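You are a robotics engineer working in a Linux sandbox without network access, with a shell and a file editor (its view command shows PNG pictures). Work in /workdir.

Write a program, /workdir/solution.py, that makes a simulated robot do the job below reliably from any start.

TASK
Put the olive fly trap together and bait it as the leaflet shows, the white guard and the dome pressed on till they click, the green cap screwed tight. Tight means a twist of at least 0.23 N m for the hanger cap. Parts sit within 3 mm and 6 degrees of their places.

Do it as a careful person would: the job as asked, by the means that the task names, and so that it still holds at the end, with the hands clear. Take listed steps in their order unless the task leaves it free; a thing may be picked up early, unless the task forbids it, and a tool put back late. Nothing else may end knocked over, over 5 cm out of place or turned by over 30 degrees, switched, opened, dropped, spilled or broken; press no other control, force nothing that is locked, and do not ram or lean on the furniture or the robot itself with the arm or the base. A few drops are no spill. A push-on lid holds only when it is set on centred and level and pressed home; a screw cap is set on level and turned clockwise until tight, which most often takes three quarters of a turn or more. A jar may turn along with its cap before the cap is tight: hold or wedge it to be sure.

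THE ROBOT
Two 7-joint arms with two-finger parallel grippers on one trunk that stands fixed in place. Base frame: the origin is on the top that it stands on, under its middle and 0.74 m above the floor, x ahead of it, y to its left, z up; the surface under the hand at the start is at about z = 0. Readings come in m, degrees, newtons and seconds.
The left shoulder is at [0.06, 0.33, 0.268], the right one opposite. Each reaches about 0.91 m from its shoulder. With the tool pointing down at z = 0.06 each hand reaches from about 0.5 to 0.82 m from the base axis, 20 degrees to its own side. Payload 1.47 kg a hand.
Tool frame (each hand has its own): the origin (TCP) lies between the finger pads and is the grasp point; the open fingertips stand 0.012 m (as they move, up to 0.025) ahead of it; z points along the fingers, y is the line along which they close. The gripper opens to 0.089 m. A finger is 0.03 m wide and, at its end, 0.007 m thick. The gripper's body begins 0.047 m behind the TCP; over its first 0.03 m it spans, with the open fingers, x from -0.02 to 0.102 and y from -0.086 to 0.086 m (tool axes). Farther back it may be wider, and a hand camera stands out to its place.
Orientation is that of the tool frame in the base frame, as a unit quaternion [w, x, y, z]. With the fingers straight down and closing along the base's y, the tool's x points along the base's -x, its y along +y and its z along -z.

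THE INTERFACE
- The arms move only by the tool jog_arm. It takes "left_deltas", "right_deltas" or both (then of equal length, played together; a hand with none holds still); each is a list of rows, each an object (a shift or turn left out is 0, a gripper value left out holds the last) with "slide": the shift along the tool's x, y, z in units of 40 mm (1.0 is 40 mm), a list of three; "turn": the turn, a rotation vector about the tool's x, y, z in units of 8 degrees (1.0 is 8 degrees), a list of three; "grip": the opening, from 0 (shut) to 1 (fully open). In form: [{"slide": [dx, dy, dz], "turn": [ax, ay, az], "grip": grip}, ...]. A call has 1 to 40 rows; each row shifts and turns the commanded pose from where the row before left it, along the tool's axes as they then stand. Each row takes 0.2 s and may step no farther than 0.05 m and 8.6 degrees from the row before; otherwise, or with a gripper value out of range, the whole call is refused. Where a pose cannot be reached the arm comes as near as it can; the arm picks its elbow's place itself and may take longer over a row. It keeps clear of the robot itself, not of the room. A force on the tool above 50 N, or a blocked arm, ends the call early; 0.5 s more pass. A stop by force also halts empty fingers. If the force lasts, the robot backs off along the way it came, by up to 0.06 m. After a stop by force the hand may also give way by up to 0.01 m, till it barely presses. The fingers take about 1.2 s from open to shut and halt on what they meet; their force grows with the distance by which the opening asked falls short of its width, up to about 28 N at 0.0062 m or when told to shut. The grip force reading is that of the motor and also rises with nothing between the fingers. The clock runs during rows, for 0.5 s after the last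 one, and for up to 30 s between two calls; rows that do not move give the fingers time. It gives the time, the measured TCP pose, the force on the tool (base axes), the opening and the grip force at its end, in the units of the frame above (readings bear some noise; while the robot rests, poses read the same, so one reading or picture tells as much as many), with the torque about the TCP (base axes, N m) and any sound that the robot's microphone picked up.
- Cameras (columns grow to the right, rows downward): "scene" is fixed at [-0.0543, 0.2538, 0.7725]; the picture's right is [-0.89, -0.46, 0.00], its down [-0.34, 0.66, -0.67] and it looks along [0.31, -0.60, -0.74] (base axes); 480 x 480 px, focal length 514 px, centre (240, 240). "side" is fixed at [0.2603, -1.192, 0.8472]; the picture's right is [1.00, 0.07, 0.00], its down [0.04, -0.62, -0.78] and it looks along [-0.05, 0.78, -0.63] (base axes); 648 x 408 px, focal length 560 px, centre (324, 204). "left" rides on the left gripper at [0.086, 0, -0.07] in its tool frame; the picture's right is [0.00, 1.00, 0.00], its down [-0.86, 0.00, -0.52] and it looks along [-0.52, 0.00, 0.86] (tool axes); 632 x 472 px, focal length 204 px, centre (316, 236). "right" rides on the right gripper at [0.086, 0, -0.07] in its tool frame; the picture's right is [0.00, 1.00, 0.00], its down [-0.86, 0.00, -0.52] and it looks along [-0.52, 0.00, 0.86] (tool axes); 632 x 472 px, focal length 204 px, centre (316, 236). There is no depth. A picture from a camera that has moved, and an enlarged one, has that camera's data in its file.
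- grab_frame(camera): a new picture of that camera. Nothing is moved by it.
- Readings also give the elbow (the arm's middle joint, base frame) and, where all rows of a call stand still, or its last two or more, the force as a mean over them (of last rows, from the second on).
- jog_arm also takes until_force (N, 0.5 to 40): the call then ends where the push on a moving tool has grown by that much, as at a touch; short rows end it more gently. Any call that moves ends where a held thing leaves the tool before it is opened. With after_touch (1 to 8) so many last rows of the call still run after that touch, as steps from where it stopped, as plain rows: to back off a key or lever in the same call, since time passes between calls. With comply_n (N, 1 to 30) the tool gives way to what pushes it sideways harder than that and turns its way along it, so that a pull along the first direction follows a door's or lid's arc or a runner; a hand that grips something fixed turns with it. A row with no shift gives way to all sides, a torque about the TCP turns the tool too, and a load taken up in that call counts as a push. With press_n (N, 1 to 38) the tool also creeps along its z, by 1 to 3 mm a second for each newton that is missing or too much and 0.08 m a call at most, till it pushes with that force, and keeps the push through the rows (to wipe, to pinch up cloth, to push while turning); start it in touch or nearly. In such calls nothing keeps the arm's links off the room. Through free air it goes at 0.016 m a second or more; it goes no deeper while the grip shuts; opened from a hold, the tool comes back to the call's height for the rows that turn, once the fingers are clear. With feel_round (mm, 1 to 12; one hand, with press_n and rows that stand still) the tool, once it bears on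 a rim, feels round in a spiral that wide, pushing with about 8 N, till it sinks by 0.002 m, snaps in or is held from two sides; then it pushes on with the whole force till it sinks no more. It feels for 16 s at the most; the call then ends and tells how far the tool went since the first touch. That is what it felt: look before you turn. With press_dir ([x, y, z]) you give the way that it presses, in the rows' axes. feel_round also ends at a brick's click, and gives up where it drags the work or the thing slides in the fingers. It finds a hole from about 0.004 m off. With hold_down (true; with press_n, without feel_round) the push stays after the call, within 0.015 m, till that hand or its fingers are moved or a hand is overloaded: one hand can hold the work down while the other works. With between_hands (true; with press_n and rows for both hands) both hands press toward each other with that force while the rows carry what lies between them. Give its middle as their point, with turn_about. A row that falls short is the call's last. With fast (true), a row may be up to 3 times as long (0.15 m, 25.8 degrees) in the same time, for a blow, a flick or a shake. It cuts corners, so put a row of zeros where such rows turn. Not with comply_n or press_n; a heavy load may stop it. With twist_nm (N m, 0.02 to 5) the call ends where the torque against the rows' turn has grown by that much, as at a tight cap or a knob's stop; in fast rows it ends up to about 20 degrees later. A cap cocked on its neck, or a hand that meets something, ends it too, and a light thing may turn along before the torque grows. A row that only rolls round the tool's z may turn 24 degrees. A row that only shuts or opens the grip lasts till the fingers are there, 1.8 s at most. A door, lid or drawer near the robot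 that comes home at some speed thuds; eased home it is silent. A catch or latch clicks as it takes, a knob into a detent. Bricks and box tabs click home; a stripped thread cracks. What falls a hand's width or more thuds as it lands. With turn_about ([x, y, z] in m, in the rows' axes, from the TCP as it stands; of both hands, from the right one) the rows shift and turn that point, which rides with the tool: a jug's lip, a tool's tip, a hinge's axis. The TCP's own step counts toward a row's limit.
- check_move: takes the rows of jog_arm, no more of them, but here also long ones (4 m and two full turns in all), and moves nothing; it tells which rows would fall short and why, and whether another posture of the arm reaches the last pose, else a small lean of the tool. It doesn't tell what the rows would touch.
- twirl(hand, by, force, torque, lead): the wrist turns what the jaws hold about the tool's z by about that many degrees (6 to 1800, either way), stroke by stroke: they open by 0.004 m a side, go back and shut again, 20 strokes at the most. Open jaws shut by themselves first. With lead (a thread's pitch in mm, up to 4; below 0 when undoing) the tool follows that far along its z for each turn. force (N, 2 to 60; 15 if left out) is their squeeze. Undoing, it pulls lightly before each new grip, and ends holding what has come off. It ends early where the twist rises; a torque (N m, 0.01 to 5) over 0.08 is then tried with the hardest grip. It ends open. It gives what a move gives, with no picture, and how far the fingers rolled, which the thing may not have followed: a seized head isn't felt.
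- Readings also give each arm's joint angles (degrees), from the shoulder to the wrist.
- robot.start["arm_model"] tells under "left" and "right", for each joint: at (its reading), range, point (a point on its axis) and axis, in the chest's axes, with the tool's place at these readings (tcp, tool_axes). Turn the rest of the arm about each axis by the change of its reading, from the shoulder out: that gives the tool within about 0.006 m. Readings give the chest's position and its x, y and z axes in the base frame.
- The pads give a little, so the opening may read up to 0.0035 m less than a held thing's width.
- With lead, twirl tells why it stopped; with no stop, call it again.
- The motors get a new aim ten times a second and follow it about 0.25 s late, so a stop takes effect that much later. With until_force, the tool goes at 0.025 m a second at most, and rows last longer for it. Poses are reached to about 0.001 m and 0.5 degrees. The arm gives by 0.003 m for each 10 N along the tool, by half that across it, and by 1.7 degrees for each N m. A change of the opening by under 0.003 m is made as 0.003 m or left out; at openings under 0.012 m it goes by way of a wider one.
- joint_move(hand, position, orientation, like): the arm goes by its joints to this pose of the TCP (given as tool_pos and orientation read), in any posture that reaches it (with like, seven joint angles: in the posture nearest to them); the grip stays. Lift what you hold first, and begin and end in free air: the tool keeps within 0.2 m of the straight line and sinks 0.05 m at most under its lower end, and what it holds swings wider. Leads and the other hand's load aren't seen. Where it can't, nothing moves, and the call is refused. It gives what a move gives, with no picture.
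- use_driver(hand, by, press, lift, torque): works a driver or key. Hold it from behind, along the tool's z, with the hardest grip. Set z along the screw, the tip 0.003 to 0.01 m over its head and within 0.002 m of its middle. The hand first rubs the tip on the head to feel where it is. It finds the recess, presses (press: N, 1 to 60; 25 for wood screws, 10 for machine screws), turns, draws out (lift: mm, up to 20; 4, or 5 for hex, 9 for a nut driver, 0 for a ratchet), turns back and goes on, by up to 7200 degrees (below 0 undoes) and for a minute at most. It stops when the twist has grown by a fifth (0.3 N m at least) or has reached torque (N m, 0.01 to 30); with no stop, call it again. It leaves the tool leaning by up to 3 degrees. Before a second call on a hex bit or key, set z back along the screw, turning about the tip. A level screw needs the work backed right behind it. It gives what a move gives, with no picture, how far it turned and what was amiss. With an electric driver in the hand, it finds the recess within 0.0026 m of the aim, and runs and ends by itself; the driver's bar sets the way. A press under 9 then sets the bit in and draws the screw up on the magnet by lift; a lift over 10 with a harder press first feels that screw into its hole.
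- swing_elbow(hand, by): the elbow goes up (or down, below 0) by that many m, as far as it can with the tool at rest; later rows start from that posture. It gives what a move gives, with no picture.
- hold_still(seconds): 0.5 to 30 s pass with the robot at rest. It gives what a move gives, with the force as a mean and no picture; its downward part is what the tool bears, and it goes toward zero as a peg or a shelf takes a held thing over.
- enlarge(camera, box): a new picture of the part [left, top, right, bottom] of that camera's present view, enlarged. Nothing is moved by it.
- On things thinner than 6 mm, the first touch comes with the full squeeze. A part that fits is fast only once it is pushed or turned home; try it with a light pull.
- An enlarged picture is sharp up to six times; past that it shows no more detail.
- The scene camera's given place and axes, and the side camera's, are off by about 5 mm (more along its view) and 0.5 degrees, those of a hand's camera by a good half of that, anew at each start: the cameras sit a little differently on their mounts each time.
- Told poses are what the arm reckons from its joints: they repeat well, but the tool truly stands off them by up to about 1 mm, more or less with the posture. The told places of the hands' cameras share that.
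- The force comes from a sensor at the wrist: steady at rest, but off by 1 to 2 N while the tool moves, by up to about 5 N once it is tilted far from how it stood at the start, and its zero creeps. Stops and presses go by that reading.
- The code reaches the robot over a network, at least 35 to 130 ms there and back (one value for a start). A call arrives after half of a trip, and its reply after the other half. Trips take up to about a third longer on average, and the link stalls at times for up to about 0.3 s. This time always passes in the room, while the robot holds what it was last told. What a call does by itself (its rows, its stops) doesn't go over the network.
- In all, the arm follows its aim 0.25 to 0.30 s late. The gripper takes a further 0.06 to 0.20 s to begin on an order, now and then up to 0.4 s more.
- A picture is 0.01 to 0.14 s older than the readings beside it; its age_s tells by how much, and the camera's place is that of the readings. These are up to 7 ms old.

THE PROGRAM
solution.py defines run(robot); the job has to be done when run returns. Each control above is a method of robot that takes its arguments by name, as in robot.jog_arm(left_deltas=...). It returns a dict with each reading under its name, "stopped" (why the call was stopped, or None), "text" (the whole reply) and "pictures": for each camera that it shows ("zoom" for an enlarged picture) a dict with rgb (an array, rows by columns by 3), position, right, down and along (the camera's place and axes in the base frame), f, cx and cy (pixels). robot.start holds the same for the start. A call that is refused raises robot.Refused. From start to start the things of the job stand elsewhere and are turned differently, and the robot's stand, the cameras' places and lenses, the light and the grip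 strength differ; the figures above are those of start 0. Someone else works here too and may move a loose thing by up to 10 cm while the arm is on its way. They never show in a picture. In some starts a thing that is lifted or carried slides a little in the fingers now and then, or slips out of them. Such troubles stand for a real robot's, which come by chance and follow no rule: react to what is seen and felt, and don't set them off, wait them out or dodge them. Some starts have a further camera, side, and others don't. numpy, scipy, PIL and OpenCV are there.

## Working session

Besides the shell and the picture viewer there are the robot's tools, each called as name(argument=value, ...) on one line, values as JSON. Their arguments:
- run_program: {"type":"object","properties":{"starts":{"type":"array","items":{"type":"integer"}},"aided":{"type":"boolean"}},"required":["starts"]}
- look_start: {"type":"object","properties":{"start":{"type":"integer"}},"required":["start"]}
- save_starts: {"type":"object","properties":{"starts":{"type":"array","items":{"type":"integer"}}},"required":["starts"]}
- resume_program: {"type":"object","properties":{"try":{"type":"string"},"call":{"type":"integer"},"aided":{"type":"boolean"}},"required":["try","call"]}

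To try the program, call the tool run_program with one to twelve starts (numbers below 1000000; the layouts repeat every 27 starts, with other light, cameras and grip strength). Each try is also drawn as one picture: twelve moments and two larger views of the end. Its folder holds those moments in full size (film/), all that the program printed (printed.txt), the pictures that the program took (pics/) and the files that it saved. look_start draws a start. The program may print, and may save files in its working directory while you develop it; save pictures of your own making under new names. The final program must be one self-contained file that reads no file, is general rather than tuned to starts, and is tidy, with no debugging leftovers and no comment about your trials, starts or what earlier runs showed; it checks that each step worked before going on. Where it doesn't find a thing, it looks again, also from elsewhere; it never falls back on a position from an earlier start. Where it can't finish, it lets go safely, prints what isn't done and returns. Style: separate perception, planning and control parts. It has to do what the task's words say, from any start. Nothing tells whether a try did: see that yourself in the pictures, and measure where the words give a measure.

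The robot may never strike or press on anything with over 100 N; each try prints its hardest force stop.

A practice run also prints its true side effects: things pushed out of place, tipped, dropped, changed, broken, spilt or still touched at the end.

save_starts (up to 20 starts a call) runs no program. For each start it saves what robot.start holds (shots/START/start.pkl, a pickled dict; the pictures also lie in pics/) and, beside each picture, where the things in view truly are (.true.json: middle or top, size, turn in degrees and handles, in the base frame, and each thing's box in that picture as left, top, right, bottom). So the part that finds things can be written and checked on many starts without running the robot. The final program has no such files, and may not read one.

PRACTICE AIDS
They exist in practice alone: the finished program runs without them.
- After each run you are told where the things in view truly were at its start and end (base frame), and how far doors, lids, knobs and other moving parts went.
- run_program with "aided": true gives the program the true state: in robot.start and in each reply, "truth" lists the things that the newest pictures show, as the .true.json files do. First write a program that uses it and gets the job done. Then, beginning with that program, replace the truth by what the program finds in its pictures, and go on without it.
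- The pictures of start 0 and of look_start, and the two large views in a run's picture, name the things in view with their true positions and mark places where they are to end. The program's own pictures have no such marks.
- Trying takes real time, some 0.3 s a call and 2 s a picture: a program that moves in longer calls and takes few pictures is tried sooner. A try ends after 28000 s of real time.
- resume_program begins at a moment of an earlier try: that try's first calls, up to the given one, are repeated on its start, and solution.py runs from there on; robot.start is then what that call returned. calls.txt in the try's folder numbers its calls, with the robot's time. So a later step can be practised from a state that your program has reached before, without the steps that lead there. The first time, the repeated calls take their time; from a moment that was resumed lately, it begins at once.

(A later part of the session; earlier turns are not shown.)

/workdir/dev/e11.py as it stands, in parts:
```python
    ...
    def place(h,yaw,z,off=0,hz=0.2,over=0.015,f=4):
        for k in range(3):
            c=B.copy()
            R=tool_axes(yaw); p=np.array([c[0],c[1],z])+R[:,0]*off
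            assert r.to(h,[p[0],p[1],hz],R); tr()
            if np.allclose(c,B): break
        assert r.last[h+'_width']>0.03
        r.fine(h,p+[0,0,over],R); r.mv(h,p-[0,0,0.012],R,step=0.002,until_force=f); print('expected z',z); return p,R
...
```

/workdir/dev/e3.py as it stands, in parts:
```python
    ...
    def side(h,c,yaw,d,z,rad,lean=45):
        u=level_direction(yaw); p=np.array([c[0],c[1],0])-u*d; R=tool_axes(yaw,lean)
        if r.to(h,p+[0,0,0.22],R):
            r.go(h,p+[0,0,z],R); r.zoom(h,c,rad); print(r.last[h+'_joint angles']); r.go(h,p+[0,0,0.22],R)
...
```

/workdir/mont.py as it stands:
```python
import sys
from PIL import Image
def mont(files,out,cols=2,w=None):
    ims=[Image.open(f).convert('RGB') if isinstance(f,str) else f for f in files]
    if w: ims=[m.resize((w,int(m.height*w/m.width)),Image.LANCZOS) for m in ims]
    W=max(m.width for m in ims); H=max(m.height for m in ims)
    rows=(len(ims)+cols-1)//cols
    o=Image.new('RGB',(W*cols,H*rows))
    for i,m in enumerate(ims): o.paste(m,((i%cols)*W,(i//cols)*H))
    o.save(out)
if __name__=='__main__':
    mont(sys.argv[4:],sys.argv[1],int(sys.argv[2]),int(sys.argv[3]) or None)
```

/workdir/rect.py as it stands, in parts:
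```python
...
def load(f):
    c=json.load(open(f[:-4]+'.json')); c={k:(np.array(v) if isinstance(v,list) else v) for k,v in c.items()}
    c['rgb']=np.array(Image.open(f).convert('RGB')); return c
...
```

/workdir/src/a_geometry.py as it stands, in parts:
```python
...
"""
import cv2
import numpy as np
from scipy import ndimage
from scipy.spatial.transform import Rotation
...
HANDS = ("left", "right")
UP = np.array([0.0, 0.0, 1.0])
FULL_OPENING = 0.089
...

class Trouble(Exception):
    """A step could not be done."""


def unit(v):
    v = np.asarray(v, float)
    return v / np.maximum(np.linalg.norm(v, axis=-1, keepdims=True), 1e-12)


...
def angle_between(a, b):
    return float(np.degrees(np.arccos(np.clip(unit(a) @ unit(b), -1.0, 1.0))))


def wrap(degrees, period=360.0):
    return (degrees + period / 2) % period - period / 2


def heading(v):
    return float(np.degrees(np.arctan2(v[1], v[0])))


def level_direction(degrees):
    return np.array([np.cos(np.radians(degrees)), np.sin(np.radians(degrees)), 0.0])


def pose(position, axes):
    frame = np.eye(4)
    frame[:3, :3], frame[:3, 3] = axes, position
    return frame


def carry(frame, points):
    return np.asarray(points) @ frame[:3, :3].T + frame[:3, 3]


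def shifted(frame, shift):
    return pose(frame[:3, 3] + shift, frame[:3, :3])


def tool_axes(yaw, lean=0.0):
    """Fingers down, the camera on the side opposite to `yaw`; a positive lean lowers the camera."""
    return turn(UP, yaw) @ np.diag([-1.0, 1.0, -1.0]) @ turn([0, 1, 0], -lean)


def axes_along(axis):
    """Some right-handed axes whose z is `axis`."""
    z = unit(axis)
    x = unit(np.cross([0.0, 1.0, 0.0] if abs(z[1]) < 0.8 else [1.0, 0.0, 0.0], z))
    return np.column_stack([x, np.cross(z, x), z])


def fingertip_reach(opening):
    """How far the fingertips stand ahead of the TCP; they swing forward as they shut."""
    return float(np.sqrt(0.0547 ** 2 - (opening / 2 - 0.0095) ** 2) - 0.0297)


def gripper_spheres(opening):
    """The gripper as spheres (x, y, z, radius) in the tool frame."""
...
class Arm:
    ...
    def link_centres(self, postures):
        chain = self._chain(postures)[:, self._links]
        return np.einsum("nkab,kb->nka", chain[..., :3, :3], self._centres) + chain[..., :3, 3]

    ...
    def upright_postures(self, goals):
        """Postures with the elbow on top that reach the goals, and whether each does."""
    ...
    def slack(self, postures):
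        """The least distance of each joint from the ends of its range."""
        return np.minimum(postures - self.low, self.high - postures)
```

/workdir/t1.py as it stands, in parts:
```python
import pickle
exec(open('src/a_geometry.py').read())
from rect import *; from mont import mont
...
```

```bash
cd /workdir; df -h . | tail -1; du -sh runs; python - <<'EOF'
import pickle,json,glob
st=pickle.load(open('shots/0/start.pkl','rb'))
print(st['arm_model']['left']['range']); print(st['arm_model']['right']['range']); print([k for k in st])
print({k:(v if k!='rgb' else v.shape) for k,v in st['pictures']['left'].items()})
print(json.load(open(glob.glob('shots/0/pics/*scene*.true.json')[0]))['things'][:2])
EOF
ls runs/012_start0/pics | grep zoom.png | tr '\n' ' '; ls runs/010_start0/pics | grep zoom.png | tr '\n' ' '; cat runs/012_start0/pics/$(ls runs/012_start0/pics | grep zoom.json | head -1); python mont.py v/m.png 4 400 $(ls runs/012_start0/pics/*zoom.png | head -16)
```

```text
/dev/vda        252G  1.7G   80G   3% /
281M	runs
[[-175.0, 175.0], [-116.0, 118.0], [-175.0, 175.0], [-3.0, 181.0], [-175.0, 175.0], [-95.0, 178.0], [-175.0, 175.0]]
[[-175.0, 175.0], [-116.0, 118.0], [-175.0, 175.0], [-3.0, 181.0], [-175.0, 175.0], [-95.0, 178.0], [-175.0, 175.0]]
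['stopped', 'text', 'time', 'left_tool_pos', 'left_orientation', 'left_force', 'left_ft_torque', 'left_width', 'left_grasp_force', 'left_joint angles', 'left_elbow', 'right_tool_pos', 'right_orientation', 'right_force', 'right_ft_torque', 'right_width', 'right_grasp_force', 'right_joint angles', 'right_elbow', 'chest position', 'chest axes', 'pictures', 'arm_model']
{'position': array([ 0.3016, -0.0595,  0.3741]), 'right': array([-6.e-04,  1.e+00, -5.e-04]), 'down': array([8.562e-01, 8.000e-04, 5.166e-01]), 'along': array([ 5.166e-01, -1.000e-04, -8.562e-01]), 'f': 203.9, 'cx': 316.0, 'cy': 236.0, 'age_s': 0.036, 'rgb': (472, 632, 3)}
[{'name': 'fly trap base', 'centre': [0.275, -0.156, 0.021], 'size': [0.126, 0.126, 0.042], 'yaw': -170.0, 'tilt': 0, 'foot_top_z': [0.0, 0.042], 'box': [138, 273, 211, 342]}, {'name': 'bait tablet', 'centre': [0.2, -0.392, 0.01], 'size': [0.021, 0.021, 0.02], 'yaw': 172.0, 'tilt': 0, 'foot_top_z': [0.0, 0.02], 'box': [264, 230, 275, 244]}]
089_zoom.png 097_zoom.png 104_zoom.png 111_zoom.png 117_zoom.png 132_zoom.png 140_zoom.png 147_zoom.png 153_zoom.png 158_zoom.png 164_zoom.png 169_zoom.png 176_zoom.png 181_zoom.png 195_zoom.png 199_zoom.png 205_zoom.png 212_zoom.png 218_zoom.png 008_zoom.png 013_zoom.png 021_zoom.png 025_zoom.png 032_zoom.png 037_zoom.png 045_zoom.png 050_zoom.png 057_zoom.png 063_zoom.png 070_zoom.png 085_zoom.png 093_zoom.png 099_zoom.png 104_zoom.png 121_zoom.png 130_zoom.png 135_zoom.png 142_zoom.png 147_zoom.png 153_zoom.png 159_zoom.png 163_zoom.png 168_zoom.png {"position": [0.2748, -0.2363, 0.2698], "right": [-1.0, -0.0004, -0.0003], "down": [-0.0005, 0.8583, 0.5131], "along": [-0.0, 0.5131, -0.8583], "f": 687.4, "cx": 314.3, "cy": 347.3, "age_s": 0.044}
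```

View /workdir/v/m.png

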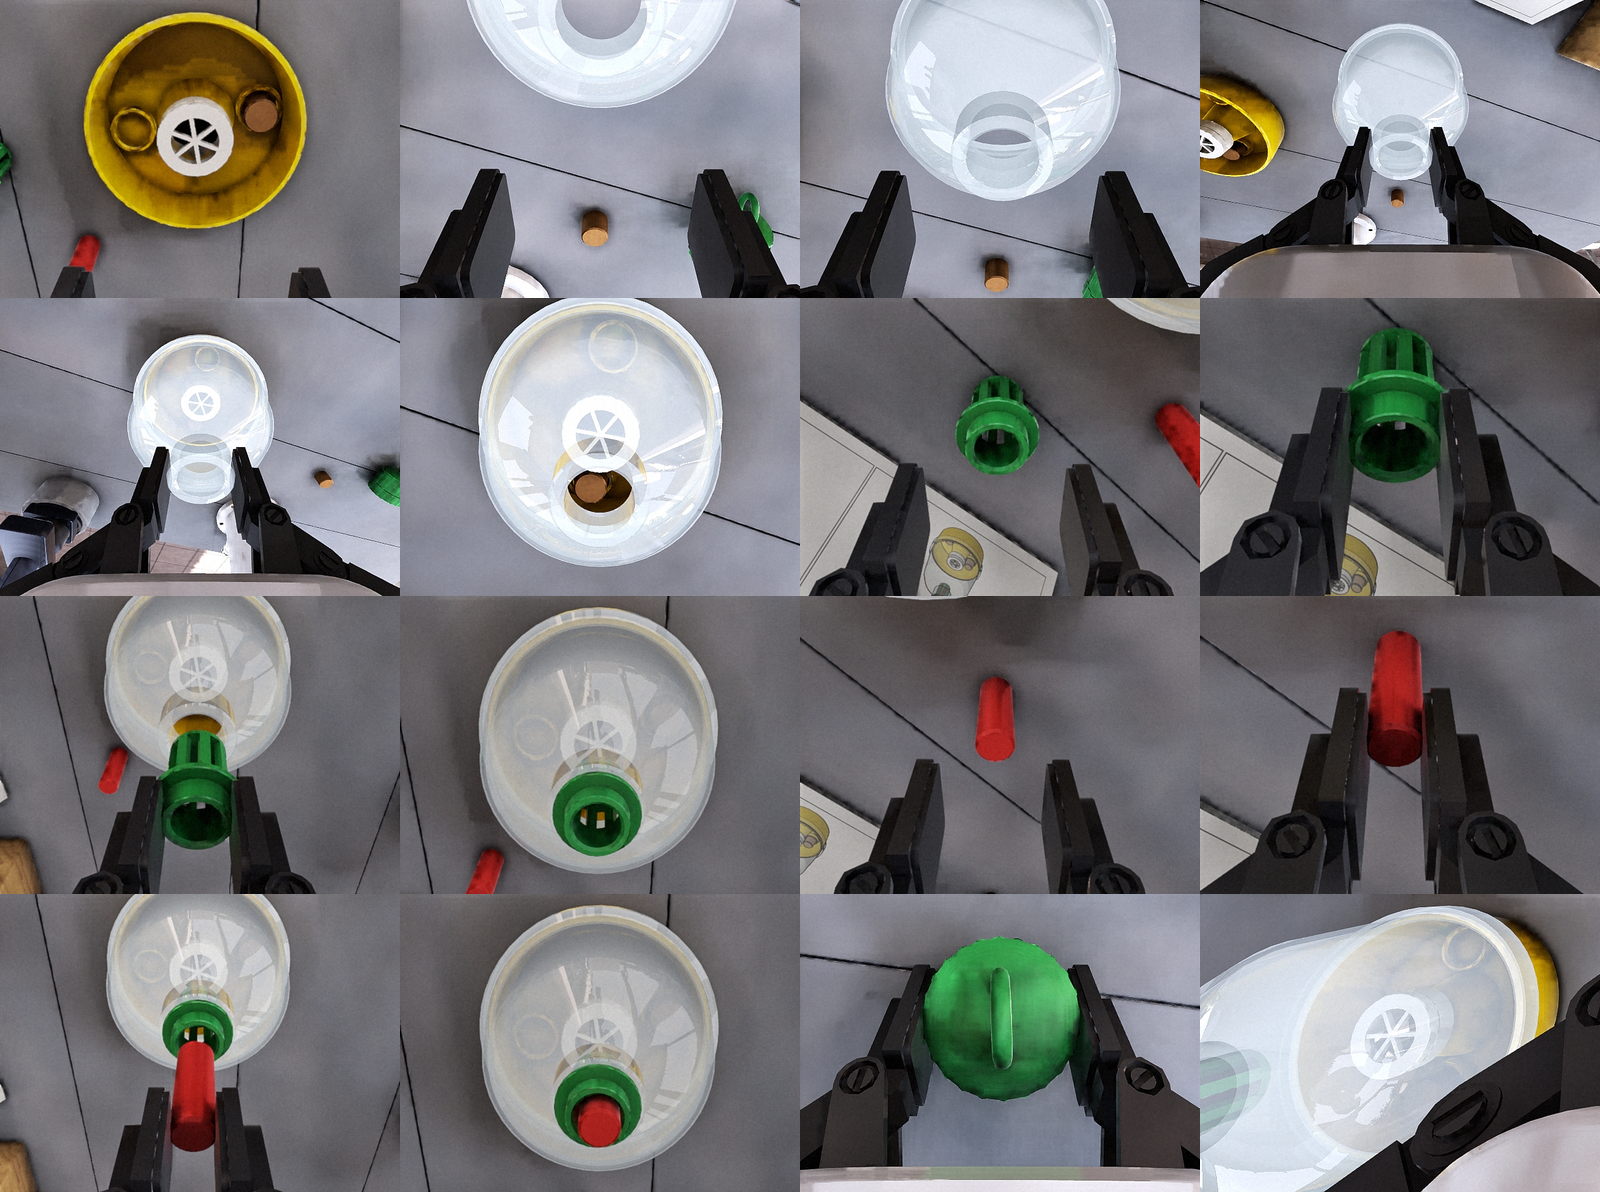

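```bash
cd /workdir; python - <<'EOF'
s=open('src/a_geometry.py').read()
s=s.replace('''import cv2
import numpy as np
''','''from collections import namedtuple

import cv2
import numpy as np
''')
s=s.replace('''class Trouble(Exception):
    """A step could not be done."""
''','''class Setback(Exception):
    """Something did not go as planned; the step can be tried again."""


class Trouble(Exception):
    """A step cannot be done."""
''')
s=s.replace('''def axes_along(axis):''','''def attitude(tool):
    """The yaw and lean of a tool pose, as `tool_axes` takes them."""
    yaw = heading(tool[:3, 1]) - 90
    return yaw, float(np.degrees(np.arctan2(tool[:3, 2] @ level_direction(yaw), -tool[2, 2])))


def apart(a, b):
    """The level distance between two poses."""
    return float(np.linalg.norm(a[:2, 3] - b[:2, 3]))


def axes_along(axis):''')
open('src/a_geometry.py','w').write(s)
EOF
cat > src/b_things.py <<'EOF'


class Shape:
    """A round part. All sizes are given in mm; heights count from its lower end.

    section: its outline (radius, height), from the axis below round to the axis above.
    hull: the same for keeping clear of it, where that differs.
    grip: the radius at which it is taken from above, and the height of the fingertips then.
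    waist: the radius and height at which it is taken when it lies on its side.
    """

    def __init__(self, name, colour, section, grip, waist, hull=None, lying_tilt=90.0, reversible=False):
        self.name, self.colour, self.lying_tilt, self.reversible = name, colour, lying_tilt, reversible
        self.section = np.array(section) / 1000
        self.hull = np.array(hull or section) / 1000
        self.grip_radius, self.grip_height = np.array(grip) / 1000
        self.waist_radius, self.waist_height = np.array(waist) / 1000
        self.radius, self.height = self.section.max(axis=0)
        self.top = self.hull[:, 1].max()
        self.middle = np.array([0.0, 0.0, self.height / 2])
        self.extent = float(np.linalg.norm(self.hull - self.middle[1:], axis=1).max())
        around = np.radians(np.arange(0, 360, 22.5 if self.radius > 0.03 else 45))
        self.skin = np.array([(r * np.cos(a), r * np.sin(a), z) for r, z in self.hull[1:-1] for a in around])

    def distance(self, points, outline):
        """Signed distance of points, given in the part's own frame, from one of its outlines."""
        flat = np.stack([np.hypot(points[..., 0], points[..., 1]), points[..., 2]], axis=-1)[..., None, :]
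        starts, spans = outline[:-1], np.diff(outline, axis=0)
        offsets = flat - starts
        share = np.clip((offsets * spans).sum(-1) / (spans ** 2).sum(-1), 0, 1)
        distance = np.linalg.norm(offsets - share[..., None] * spans, axis=-1).min(-1)
        level = (starts[:, 1] > flat[..., 1]) != (outline[1:, 1] > flat[..., 1])
        within = (offsets[..., 0] * spans[:, 1] - offsets[..., 1] * spans[:, 0]) * spans[:, 1] < 0
        return np.where((level & within).sum(-1) % 2 == 1, -distance, distance)

    def resting(self, place, axis):
        """The frame of the part on the table with its middle over `place`."""
        axis = unit(axis)
        lowest = (self.section[:, 1] * axis[2] - self.section[:, 0] * np.hypot(axis[0], axis[1])).min()
        origin = np.array([place[0], place[1], 0.0]) - self.height / 2 * axis
        return pose([origin[0], origin[1], -lowest], axes_along(axis))


BASE = Shape("base", "yellow", [(0, 0), (59, 0), (63, 42), (60, 42), (56, 4), (24.5, 4), (16.5, 42), (0, 42)],
             grip=(17.5, 34), waist=(17.5, 38))
TABLET = Shape("tablet", "brown", [(0, 0), (10.5, 0), (10.5, 20), (0, 20)],
               grip=(10.5, 13), waist=(10.5, 13), reversible=True)
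GUARD = Shape("bee guard", "white", [(0, 0), (21, 0), (21, 14), (0, 14)], grip=(21, 3), waist=(21, 7))
DOME = Shape("dome", "clear", [(0, 0), (68, 0), (68, 9), (63, 11), (56.5, 62), (47, 75), (19.3, 89), (19.3, 108), (0, 108)],
             grip=(19.3, 91), waist=(19.3, 101))
CAGE = Shape("lure cage", "green", [(0, 0), (13, 0), (13, 34), (18, 34), (18, 37), (13, 37), (13, 47), (0, 47)],
             grip=(13, 38.5), waist=(18, 35.5), lying_tilt=81.6)
LURE = Shape("scent lure", "red", [(0, 0), (8, 0), (8, 52), (0, 52)], grip=(8, 34), waist=(8, 36), reversible=True)
CAP = Shape("hanger cap", "green", [(0, 0), (25, 0), (25, 43), (0, 43)], grip=(25, 12), waist=(25, 24),
            hull=[(0, 0), (25, 0), (25, 43), (13, 43), (13, 58), (6, 65), (0, 65)])

RING_SEAT = 0.041


class Thing:
    """A part and where it is believed to be. `seat` is its frame on the base once it is mounted."""

    def __init__(self, shape):
        self.shape, self.frame, self.seat = shape, None, None

    @property
    def middle(self):
        return carry(self.frame, self.shape.middle)

    @property
    def tilt(self):
        return angle_between(self.frame[:3, 2], UP)

    def distance(self, points, within=0.05, seen=False):
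        """Distance of points from the thing: exact up to `within`, a lower bound beyond."""
        distance = np.linalg.norm(points - self.middle, axis=-1) - self.shape.extent
        near = distance < within
        local = (points[near] - self.frame[:3, 3]) @ self.frame[:3, :3]
        distance[near] = self.shape.distance(local, self.shape.section if seen else self.shape.hull)
        return distance


class World:
    """The parts, and the leaflet and boxes that stand behind them."""

    ACROSS = np.arange(-0.9, 0.9, 0.01)
    LEAFLET_HEIGHT, LEAFLET_LEAN, BOX_HEIGHT = 0.28, np.radians(24), 0.08

    def __init__(self):
        self.base = Thing(BASE)
        self.tablets = [Thing(TABLET), Thing(TABLET)]
        self.guard, self.dome, self.cage, self.lure, self.cap = map(Thing, (GUARD, DOME, CAGE, LURE, CAP))
        self.things = [self.base, self.dome, self.cap, self.cage, self.lure, self.guard, *self.tablets]
        self.leaflet_front = np.full(len(self.ACROSS), np.inf)
        self.box_front = np.full(len(self.ACROSS), np.inf)

    def known(self, skip=()):
        return [thing for thing in self.things if thing.frame is not None and thing not in skip]

    def trap(self):
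        """The base and all that is mounted on it."""
        return [self.base] + [thing for thing in self.things if thing.seat is not None]

    def move_base(self, frame):
        self.base.frame = frame
        for thing in self.trap()[1:]:
            thing.frame = frame @ thing.seat

    def backdrop_gap(self, points, sideways=0.05):
        """Distance of points from the leaflet and the boxes, both taken as `sideways` wider than they are."""
        column = np.clip(np.round((points[..., 1] - self.ACROSS[0]) / 0.01).astype(int), 0, len(self.ACROSS) - 1)
        leaflet, boxes = (ndimage.minimum_filter1d(front, 1 + 2 * round(sideways / 0.01))[column] - points[..., 0]
                          for front in (self.leaflet_front, self.box_front))
        z = points[..., 2]
        leaflet = leaflet * np.cos(self.LEAFLET_LEAN) + z * np.sin(self.LEAFLET_LEAN)
        return np.minimum(np.maximum(leaflet, z - self.LEAFLET_HEIGHT), np.maximum(boxes, z - self.BOX_HEIGHT))

    def gap(self, points, skip=(), within=0.05):
        """Distance of points from all that stands on the table."""
        gap = self.backdrop_gap(points)
        for thing in self.known(skip):
            gap = np.minimum(gap, thing.distance(points, within))
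        return gap


def stand_spheres(arms):
    """The fixed parts of the robot as spheres: the camera mast and the columns under the arms."""
    spheres = [(0, 0, z, 0.053) for z in (0.0, 0.03, 0.06)]
    spheres += [(x, y, 0.1, 0.02) for x in np.arange(-0.1, 0.07, 0.02) for y in (-0.02, 0.02)]
    spheres += [(-0.005 - 0.26 * (z - 0.11), 0, z, 0.025) for z in np.arange(0.12, 0.66, 0.03)]
    for arm in arms.values():
        x, y = arm.shoulder[:2]
        spheres += [(x, y, -0.01, 0.066)] + [(x, y, z, 0.05) for z in (0.04, 0.08, 0.12, 0.16)]
    return np.array(spheres)
EOF
cat > src/d_planning.py <<'EOF'


# ======================================================================================
# Planning
# ======================================================================================

Grasp = namedtuple("Grasp", "cost hand tool hold opening")
Grasp.__doc__ = "A way to take a thing; `hold` is the thing's frame in the tool frame."

Load = namedtuple("Load", "thing hold width")

YAWS = np.arange(0.0, 360.0, 15.0)
WRIST_SPHERES = np.array([(0, 0, -0.19, 0.05), (0, 0, -0.25, 0.06)])
ROLL_LIMIT = 122.0
TRAVEL_HEIGHT = 0.20
TABLET_OFFSET = 0.0045


def penalty(room, least, plenty):
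    """0 with plenty of room, rising to 1 at the least that will do, and infinite below that."""
    return np.where(room < least, np.inf, np.clip((plenty - room) / (plenty - least), 0, 1) ** 2)


def raised(frames, height):
    frames = np.array(frames)
    frames[..., 2, 3] += height
    return frames


def at_height(frame, z):
    return raised(frame, z - frame[2, 3])


def upright_lean(hold):
    """The lean of the tool at which a held thing stands upright."""
    return float(np.degrees(np.arctan2(-hold[0, 2], -hold[2, 2])))


def tool_for(hold, origin, yaw, lean):
    """The tool pose that puts the origin of a held thing at `origin`."""
    axes = tool_axes(yaw, lean)
    return pose(origin - axes @ hold[:3, 3], axes)


class Planner:
    """Chooses hands, grasps and ways that are in reach and keep clear of everything."""

    def __init__(self, arms, world):
        self.arms, self.world = arms, world
        self.stand = stand_spheres(arms)
        self._others = {}
        for hand, other in zip(HANDS, HANDS[::-1]):
            rest = self.lookouts(other)[0]
            links = arms[other].link_centres(self.posture(other, rest))[0]
            gripper = gripper_spheres(FULL_OPENING)
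            gripper = gripper[gripper[:, 3] > 0.012]
            self._others[hand] = np.vstack([self.stand, np.column_stack([links, arms[other].radii]),
                                            np.column_stack([carry(rest, gripper[:, :3]), gripper[:, 3]])])

    def around(self, hand, bearing, radius, z, lean=0.0):
        """A tool pose at a bearing from the shoulder (positive: away from the other arm), its camera outward."""
        shoulder = self.arms[hand].shoulder
        bearing *= np.sign(shoulder[1])
        return pose([*(shoulder + radius * level_direction(bearing))[:2], z], tool_axes(bearing + 180, lean))

    def lookouts(self, hand):
        """Poses from which a hand's camera overlooks its half of the table. The first is its place of rest."""
        return [self.around(hand, 70, 0.28, 0.35), self.around(hand, 5, 0.28, 0.35), self.around(hand, -50, 0.36, 0.35)]

    def posture(self, hand, tool):
        return self.arms[hand].upright_postures(tool[None])[0][0]

    # ---- how good a pose is ----

    @staticmethod
    def body(opening, load=None):
        """The hand, and what it holds, as spheres in the tool frame."""
        spheres = [gripper_spheres(opening), WRIST_SPHERES]
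        if load:
            skin = carry(load.hold, load.thing.shape.skin)
            spheres.append(np.column_stack([skin, np.zeros(len(skin))]))
        return np.vstack(spheres)

    @staticmethod
    def _placed(tools, spheres):
        return np.einsum("nab,kb->nka", tools[:, :3, :3], spheres[:, :3]) + tools[:, None, :3, 3]

    @staticmethod
    def _gap_between(centres, radii, spheres):
        squares = (centres ** 2).sum(-1)[..., None] + (spheres[:, :3] ** 2).sum(-1) - 2 * centres @ spheres[:, :3].T
        return ((np.sqrt(np.abs(squares)) - spheres[:, 3]).min(-1) - radii).min(-1)

    def room(self, tools, spheres, skip=()):
        """The least distance of the spheres from the things on the table and from the robot's stand."""
        centres, radii = self._placed(tools, spheres), 1.1 * spheres[:, 3]
        return np.minimum((self.world.gap(centres, skip, 0.08) - radii).min(-1), self._gap_between(centres, radii, self.stand))

    def headroom(self, tools, spheres):
        """The least distance of the spheres from the table."""
        return (self._placed(tools, spheres)[..., 2] - spheres[:, 3]).min(-1)

    def strain(self, hand, tools, roll_limit=ROLL_LIMIT):
        """How awkward each pose is for the arm; infinite where it cannot take it."""
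        arm = self.arms[hand]
        postures, reached = arm.upright_postures(tools)
        links = arm.link_centres(postures)
        gripper = gripper_spheres(0.05)
        gripper = gripper[gripper[:, 3] > 0.012]
        outer = np.concatenate([links[:, -6:], self._placed(tools, gripper)], axis=1)
        radii = np.concatenate([arm.radii[-6:], gripper[:, 3]])
        own = (np.linalg.norm(outer[:, :, None] - links[:, None, :6], axis=-1) - radii[:, None] - arm.radii[:6]).min(axis=(1, 2))
        gap = np.minimum(own, self._gap_between(outer, radii, self._others[hand]))
        cost = (penalty(arm.slack(postures)[:, :6].min(axis=1), 2, 20) + penalty(postures[:, 3], 28, 60)
                + penalty(roll_limit - np.abs(postures[:, 6]), 0, 50) + 2 * penalty(gap, 0.0, 0.06))
        return np.where(reached, cost, np.inf)

    def _descent_cost(self, hand, tools, opening, skip, rise=0.06):
        """How good it is to come straight down to each pose. Where the hand has no room, the arm is not asked."""
        spheres = self.body(opening)
        room = np.min([self.room(raised(tools, up), spheres, skip) for up in (0, rise / 2, rise)], axis=0)
        cost = 3 * penalty(room, 0.002, 0.025) + penalty(self.headroom(tools, spheres[spheres[:, 3] > 0.01]), 0.003, 0.012)
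        for up in (0, rise):
            open_ones = np.isfinite(cost)
            if open_ones.any():
                cost[open_ones] += self.strain(hand, raised(tools[open_ones], up)) / 2
        return cost

    # ---- grasps ----

    def _grasps(self, thing, holds, widths, extra):
        """Grasps of a thing, the best first, for tool poses given as (tool, extra cost)."""
        grasps = []
        tools = np.array(holds)
        for spare, cramped in ((0.018, 0.0), (0.008, 0.7)):
            opening = widths + spare
            free = self.headroom(tools, self.body(widths)) > 0.0002
            free &= self.room(tools, self.body(opening)[self.body(opening)[:, 3] > 0.01]) > 0.002
            for hand in HANDS:
                if free.any() and np.isfinite(extra[hand]).any():
                    cost = self._descent_cost(hand, tools[free], opening, [thing]) + extra[hand][free] + cramped
                    grasps += [Grasp(c, hand, tool, np.linalg.inv(tool) @ thing.frame, opening)
                               for c, tool in zip(cost, tools[free]) if np.isfinite(c)]
        return sorted(grasps, key=lambda grasp: grasp.cost)

    def seating_grasps(self, thing, seat):
        """Grasps from above with which the same hand can put an upright thing on its seat."""
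        shape = thing.shape
        if thing.tilt > 20:
            return []
        width = 2 * shape.grip_radius
        tools, extra = [], {hand: [] for hand in HANDS}
        for offset in (TABLET_OFFSET, -TABLET_OFFSET) if shape is TABLET else (0.0,):
            hold = pose([offset, 0, shape.grip_height + fingertip_reach(width)], tool_axes(0))
            tools += [tool_for(hold, thing.frame[:3, 3], yaw, 0) for yaw in YAWS]
            for hand in HANDS:
                placings = self.placings(hand, Load(thing, hold, width), seat)
                extra[hand] += [placings[0][0] if placings else np.inf] * len(YAWS)
        return self._grasps(thing, tools, width, {hand: np.array(costs) for hand, costs in extra.items()})

    def staging_grasps(self, thing):
        """Grasps with which a thing can be stood upright somewhere else on the table."""
        shape = thing.shape
        if thing.tilt < 20:
            width, spot = 2 * shape.grip_radius, (shape.grip_height + shape.height) / 2
            attitudes = [(yaw, lean) for yaw in YAWS for lean in (-40, -20, 0, 20)]
            spots, axes = [(0, spot)], [thing.frame[:3, 2]]
        else:
            width, spot = 2 * shape.waist_radius, shape.waist_height
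            axes = [thing.frame[:3, 2]] + [-thing.frame[:3, 2]] * shape.reversible
            yaws = YAWS if thing.tilt > 160 else [heading(axes[0]), heading(axes[0]) + 180]
            attitudes = [(yaw, lean) for yaw in yaws for lean in (-58, -50, -42, -30, -15, 0, 15, 28, 34, 40)]
        tools, costs = [], []
        for axis in axes:
            point = thing.middle + (spot - shape.height / 2) * axis
            for yaw, lean in attitudes:
                choice = self._pad_spot(shape, point, axis, tool_axes(yaw, lean), width, spot)
                if choice:
                    tools.append(choice[1])
                    costs.append(choice[0] + abs(lean) / 60)
        if not tools:
            return []
        return self._grasps(thing, tools, width, {hand: np.array(costs) for hand in HANDS})

    @staticmethod
    def _pad_spot(shape, point, axis, axes, width, height):
        """Where between the pads to have a point on a thing's axis: (cost, tool pose), or None.

        The pads must stay off the table, now and once the thing has been turned upright.
        """
        along = axes.T @ axis
        lean = float(np.degrees(np.arctan2(-along[0], -along[2])))
        final = np.clip(lean, -58, 40)
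        short = abs(lean - final)
        if short > (90 if shape is GUARD else 22 if shape is TABLET else 0):
            return None
        tip, choices = fingertip_reach(width), []
        corners = np.array([(-0.016, 0, tip), (0.016, 0, tip)])
        keep_above = shape.grip_height if abs(axis[2]) > 0.9 and shape in (DOME, CAGE) else -1.0
        for x in np.arange(-0.011, 0.0111, 0.001):
            for depth in np.arange(0.003, 0.022, 0.001):
                spot = np.array([x, 0, tip - depth])
                lowest = point[2] + ((corners - spot) @ axes[2]).min()
                clear = height + ((corners - spot) @ tool_axes(0, final)[2]).min()
                fall = max(0.0, 0.0015 - clear)
                if lowest > max(0.0016, keep_above) and fall < (0.008 if shape in (TABLET, GUARD) else 0.0005):
                    cover = min(0.016 - abs(x), depth)
                    choices.append((2 * max(0.0, 1 - cover / 0.012) ** 2 + 100 * fall + short / 30, spot))
        if not choices:
            return None
        cost, spot = min(choices, key=lambda choice: choice[0])
        return cost, pose(point - axes @ spot, axes)

    # ---- where to put things ----

    def placings(self, hand, load, seat):
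        """Tool poses that put a held thing on its seat, as (cost, pose), the best first."""
        shape, hold = load.thing.shape, load.hold
        lean = upright_lean(hold)
        origin = (self.world.base.frame @ seat)[:3, 3]
        tips = (np.linalg.inv(hold) @ [0, 0, fingertip_reach(load.width), 1])[:3]
        if abs(lean) > 10 or tips[2] < shape.grip_height - 0.005 or np.hypot(*tips[:2]) > 0.011:
            return []
        yaws = YAWS
        if shape is TABLET:
            offset = -(tool_axes(0, lean) @ (hold[:3, 3] - [0, 0, fingertip_reach(load.width)]))[0]
            if abs(abs(offset) - TABLET_OFFSET) > 0.0016 + 0.1 * (tips[2] - shape.grip_height) or abs(lean) > 6:
                return []
            yaws = [heading(origin - self.world.base.frame[:3, 3]) + (180 if offset > 0 else 0)]
        tools = np.array([tool_for(hold, origin, yaw, lean) for yaw in yaws])
        cost = self._descent_cost(hand, tools, load.width + 0.01, [load.thing] + self.world.trap())
        return [(cost[i], tools[i]) for i in np.argsort(cost) if np.isfinite(cost[i])]

    def set_downs(self, hand, load, near):
        """Tool poses that stand a held thing on a free spot of the table, as (cost, pose), the best first.

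        The spots are those from which a hand that reaches the trap can take it again with ease.
        """
        shape = load.thing.shape
        spots = np.array([(x, y, 0.0) for x in np.arange(0.12, 0.5, 0.025) for y in np.arange(-0.65, 0.66, 0.025)])
        handy = np.zeros(len(spots), bool)
        for arm in self.arms.values():
            radii = np.linalg.norm((spots - arm.shoulder)[:, :2], axis=1)
            if 0.19 < np.linalg.norm((self.world.base.middle - arm.shoulder)[:2]) < 0.7:
                handy |= (radii > 0.23) & (radii < 0.62)
        probes = spots + [0, 0, 0.02]
        free = np.minimum(self.world.gap(probes, [load.thing], 0.2), self._gap_between(probes[:, None], 0.03, self.stand)) - shape.radius
        spot_cost = np.where(handy, 1.5 * penalty(free, 0.02, 0.075) + 4 * np.linalg.norm((spots - near)[:, :2], axis=1), np.inf)
        best = [i for i in np.argsort(spot_cost)[:90:3] if np.isfinite(spot_cost[i])]
        if not best:
            return []
        lean = np.clip(upright_lean(load.hold), -58, 40)
        lowest = self.headroom(pose([0, 0, 0], tool_axes(0, lean))[None], self.body(load.width, load))[0]
        tools = np.array([at_height(tool_for(load.hold, spots[i], yaw, lean), -lowest) for i in best for yaw in YAWS[::2]])
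        cost = self._descent_cost(hand, tools, load.width + 0.012, [load.thing]) + np.repeat(spot_cost[best], len(YAWS[::2]))
        return [(cost[i], tools[i]) for i in np.argsort(cost) if np.isfinite(cost[i])]

    def viewpoints(self, hand, point, height, rolls=(0, 45, -45, 90, -90), back=0.0):
        """Poses with the fingers `height` above a point, or `back` beyond it as the camera sees it; the easiest first."""
        bearing = heading(point - self.arms[hand].shoulder)
        axes = [tool_axes(bearing + 180 + roll) for roll in rolls]
        tools = np.array([pose(point + height * UP - back * a[:, 0], a) for a in axes])
        cost = self.strain(hand, tools) + penalty(self.room(tools, self.body(FULL_OPENING)), 0.01, 0.03)
        return [tools[i] for i in np.argsort(cost, kind="stable") if np.isfinite(cost[i])]

    def beside(self, hand, load, tool):
        """Poses next to one above the trap, from which the camera sees the base past the held dome."""
        shifts = [0.07 * (np.cos(a) * tool[:3, 0] + np.sin(a) * tool[:3, 1]) for a in np.radians([180, 140, -140, 100, -100])]
        tools = np.array([shifted(tool, shift * [1, 1, 0]) for shift in shifts])
        cost = self.strain(hand, tools) + penalty(self.room(tools, self.body(load.width, load), [load.thing]), 0.004, 0.01)
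        return [tools[i] for i in np.argsort(cost + 0.1 * np.arange(len(cost))) if np.isfinite(cost[i])]

    # ---- ways ----

    def route(self, hand, start, goal, opening, load=None):
        """Tool poses from start to goal: round the shoulder, over whatever is in the way. None if there is no way.

        An empty hand travels high. A load is kept as low as it can be, so that a slip does no harm.
        """
        shoulder = self.arms[hand].shoulder
        ends = []
        for tool in (start, goal):
            offset, (yaw, lean) = tool[:3, 3] - shoulder, attitude(tool)
            ends.append([heading(offset), np.hypot(*offset[:2]), wrap(yaw - heading(offset) - 180), lean])
        swing, stretch, roll, bow = np.abs(np.subtract(*ends))
        length = np.hypot(stretch, np.radians(swing) * (ends[0][1] + ends[1][1]) / 2)
        count = int(np.ceil(max(length / 0.02, (roll + swing) / 10, bow / 10, 1)))
        spheres, skip = self.body(opening, load), [load.thing] if load else []
        floor = 0.0 if load else min(TRAVEL_HEIGHT, max(start[2, 3], goal[2, 3])) if length < 0.03 else TRAVEL_HEIGHT
        heights = np.arange(0.02, 0.44, 0.012)
        share = np.linspace(0, 1, count + 1)[:, None]
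        for bulge in (0.0, 0.6, 1.0):
            steps = (1 - share) * ends[0] + share * ends[1]
            steps[:, 1] += bulge * np.sin(np.pi * share[:, 0]) * (0.38 - steps[:, 1])
            tools = np.array([pose([*(shoulder + radius * level_direction(bearing))[:2], 0], tool_axes(bearing + 180 + spin, lean))
                              for bearing, radius, spin, lean in steps])
            needed = np.maximum(0.012 - self.headroom(tools, spheres), floor)
            room = np.array([self.room(raised(tools, z), spheres, skip) if z > floor - 0.02 else np.full(len(tools), 1.0) for z in heights])
            cramped = room < np.minimum(0.018, room[heights > floor].max(axis=0) - 0.001)
            needed = ndimage.maximum_filter1d(np.maximum(needed, (cramped * (heights[:, None] + 0.012)).max(axis=0)), 3)
            needed[[0, -1]] = np.maximum(needed[[0, -1]], [start[2, 3], goal[2, 3]])
            needed = np.minimum(np.maximum.accumulate(needed), np.maximum.accumulate(needed[::-1])[::-1])
            index = np.arange(len(needed))
            tools[:, 2, 3] = (needed - 0.03 * np.abs(index - index[:, None])).max(axis=1)
            if np.isfinite(self.strain(hand, tools[1:], 175)).all() and self.room(tools[1:], spheres, skip).min() > 0.002:
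                return [*tools, goal]
        return None
EOF
cat > src/e_control.py <<'EOF'


# ======================================================================================
# Control
# ======================================================================================

class Control:
    """Moves the arms, and tells what they feel and hear."""

    def __init__(self, robot):
        self.robot, self.reading = robot, robot.start
        self.held = dict.fromkeys(HANDS)
        self.clicks = 0

    def tool(self, hand):
        w, x, y, z = self.reading[f"{hand}_orientation"]
        return pose(self.reading[f"{hand}_tool_pos"], Rotation.from_quat([x, y, z, w]).as_matrix())

    def opening(self, hand):
        return self.reading[f"{hand}_width"]

    def joints(self, hand):
        return np.array(self.reading[f"{hand}_joint angles"])

    def twist(self, hand):
        return self.reading[f"{hand}_ft_torque"][2]

    def _note(self, hand, reading, feeling=False):
        """Takes in a reply. True if the call ended at the touch that it was feeling for."""
        self.reading = reading
        self.clicks += any(sound in str(reading.get("heard", "")) for sound in ("snap", "click"))
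        stopped = reading.get("stopped") or ""
        if self.held[hand] and ("left the tool" in stopped or self.opening(hand) < self.held[hand] - 0.006):
            self.held[hand] = None
            raise Setback("it slipped out of the fingers")
        if stopped and not feeling:
            raise Setback(f"the arm {stopped}")
        if any("out of reach" in key for key in reading):
            raise Setback("the arm fell short")
        return bool(stopped)

    def _jog(self, hand, rows, **options):
        try:
            reading = self.robot.jog_arm(**{f"{hand}_deltas": rows}, **options)
        except self.robot.Refused as refusal:
            raise Setback(f"a move was refused: {refusal}") from refusal
        return self._note(hand, reading, "until_force" in options or "twist_nm" in options)

    @staticmethod
    def _row(start, goal):
        step = np.linalg.inv(start) @ goal
        return {"slide": (step[:3, 3] / 0.04).tolist(), "turn": (Rotation.from_matrix(step[:3, :3]).as_rotvec(degrees=True) / 8).tolist()}

    @staticmethod
    def _pace_out(start, path, stride):
        """Poses along a path, about a stride or a matching turn apart."""
        corners = [start, *path]
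        turns = [Rotation.from_matrix(a[:3, :3].T @ b[:3, :3]).as_rotvec() for a, b in zip(corners, path)]
        legs = [max(np.linalg.norm(b[:3, 3] - a[:3, 3]) / stride, np.degrees(np.linalg.norm(spin)) / 7, 1e-6)
                for a, b, spin in zip(corners, path, turns)]
        marks = np.concatenate([[0], np.cumsum(legs)])
        poses = []
        for mark in np.linspace(0, marks[-1], int(np.ceil(marks[-1])) + 1)[1:]:
            i = min(np.searchsorted(marks, mark), len(legs)) - 1
            share, a, b = (mark - marks[i]) / legs[i], corners[i], path[i]
            poses.append(pose(a[:3, 3] + share * (b[:3, 3] - a[:3, 3]), a[:3, :3] @ Rotation.from_rotvec(share * turns[i]).as_matrix()))
        return poses

    def can_follow(self, hand, path):
        """Whether the robot itself finds every pose of a path in reach."""
        poses = [self.tool(hand)] + self._pace_out(self.tool(hand), path, 0.02)
        poses = [poses[i] for i in np.linspace(0, len(poses) - 1, min(len(poses), 41)).round().astype(int)]
        try:
            reply = self.robot.check_move(**{f"{hand}_deltas": [self._row(a, b) for a, b in zip(poses, poses[1:])]})
        except self.robot.Refused:
            return False
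        return not any("fall short" in key for key in reply)

    def follow(self, hand, path, stride=0.022, **options):
        """Moves along a path, a stride at a time. True if it ended early at a touch that was asked for."""
        poses = self._pace_out(self.tool(hand), path, stride)
        for first in range(0, len(poses), 36):
            part = self._pace_out(self.tool(hand), poses[first:first + 36], stride * 1.02)
            if self._jog(hand, [self._row(a, b) for a, b in zip([self.tool(hand)] + part, part)][:40], **options):
                return True
        return False

    def rise(self, hand, height, stride=0.015):
        self.follow(hand, [raised(self.tool(hand), height)], stride)

    def feel_down(self, hand, goal, force=4.0, stride=0.002):
        """Moves slowly to a pose. True if it met something on the way."""
        return self.follow(hand, [goal], stride, until_force=force)

    def take_posture(self, hand, tool, posture):
        """Goes to a pose by the joints. False if the robot finds no way there."""
        x, y, z, w = Rotation.from_matrix(tool[:3, :3]).as_quat().tolist()
        try:
            reading = self.robot.joint_move(hand=hand, position=tool[:3, 3].tolist(), orientation=[w, x, y, z], like=posture.tolist())
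        except self.robot.Refused:
            return False
        self._note(hand, reading)
        return True

    def open(self, hand, opening):
        self.held[hand] = None
        self._jog(hand, [{"grip": float(min(1.0, opening / FULL_OPENING))}])

    def shut(self, hand, width):
        """Shuts the fingers. True if they hold something of about this width."""
        self.reading = self.robot.jog_arm(**{f"{hand}_deltas": [{"grip": 0.0}]})
        if abs(self.opening(hand) - width) < 0.003:
            self.held[hand] = self.opening(hand)
        return self.held[hand] is not None

    def press_till_click(self, hand):
        """Pushes down, harder each time, till something clicks. True if it did."""
        clicks = self.clicks
        for force in (20, 28, 35, 40):
            self.feel_down(hand, raised(self.tool(hand), -0.03), force, 0.0015)
            if self.clicks > clicks:
                return True
        return False

    def roll(self, hand, degrees, step, **options):
        """Turns the tool about its axis; clockwise from above is positive. True if a twist ended it."""
        count = int(np.ceil(abs(degrees) / step))
        return self._jog(hand, [{"turn": [0.0, 0.0, degrees / count / 8]}] * count, **options)

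    def bear(self, hand, force, degrees=0.0):
        """Pushes down with a force, turns clockwise and rests, so that the twist can be read."""
        rows = [{"turn": [0.0, 0.0, degrees / 16]}] * 2 + [{}] * 3 if degrees else [{}] * 8
        self._jog(hand, rows, press_n=force)
EOF
```

```text
(no output)
```

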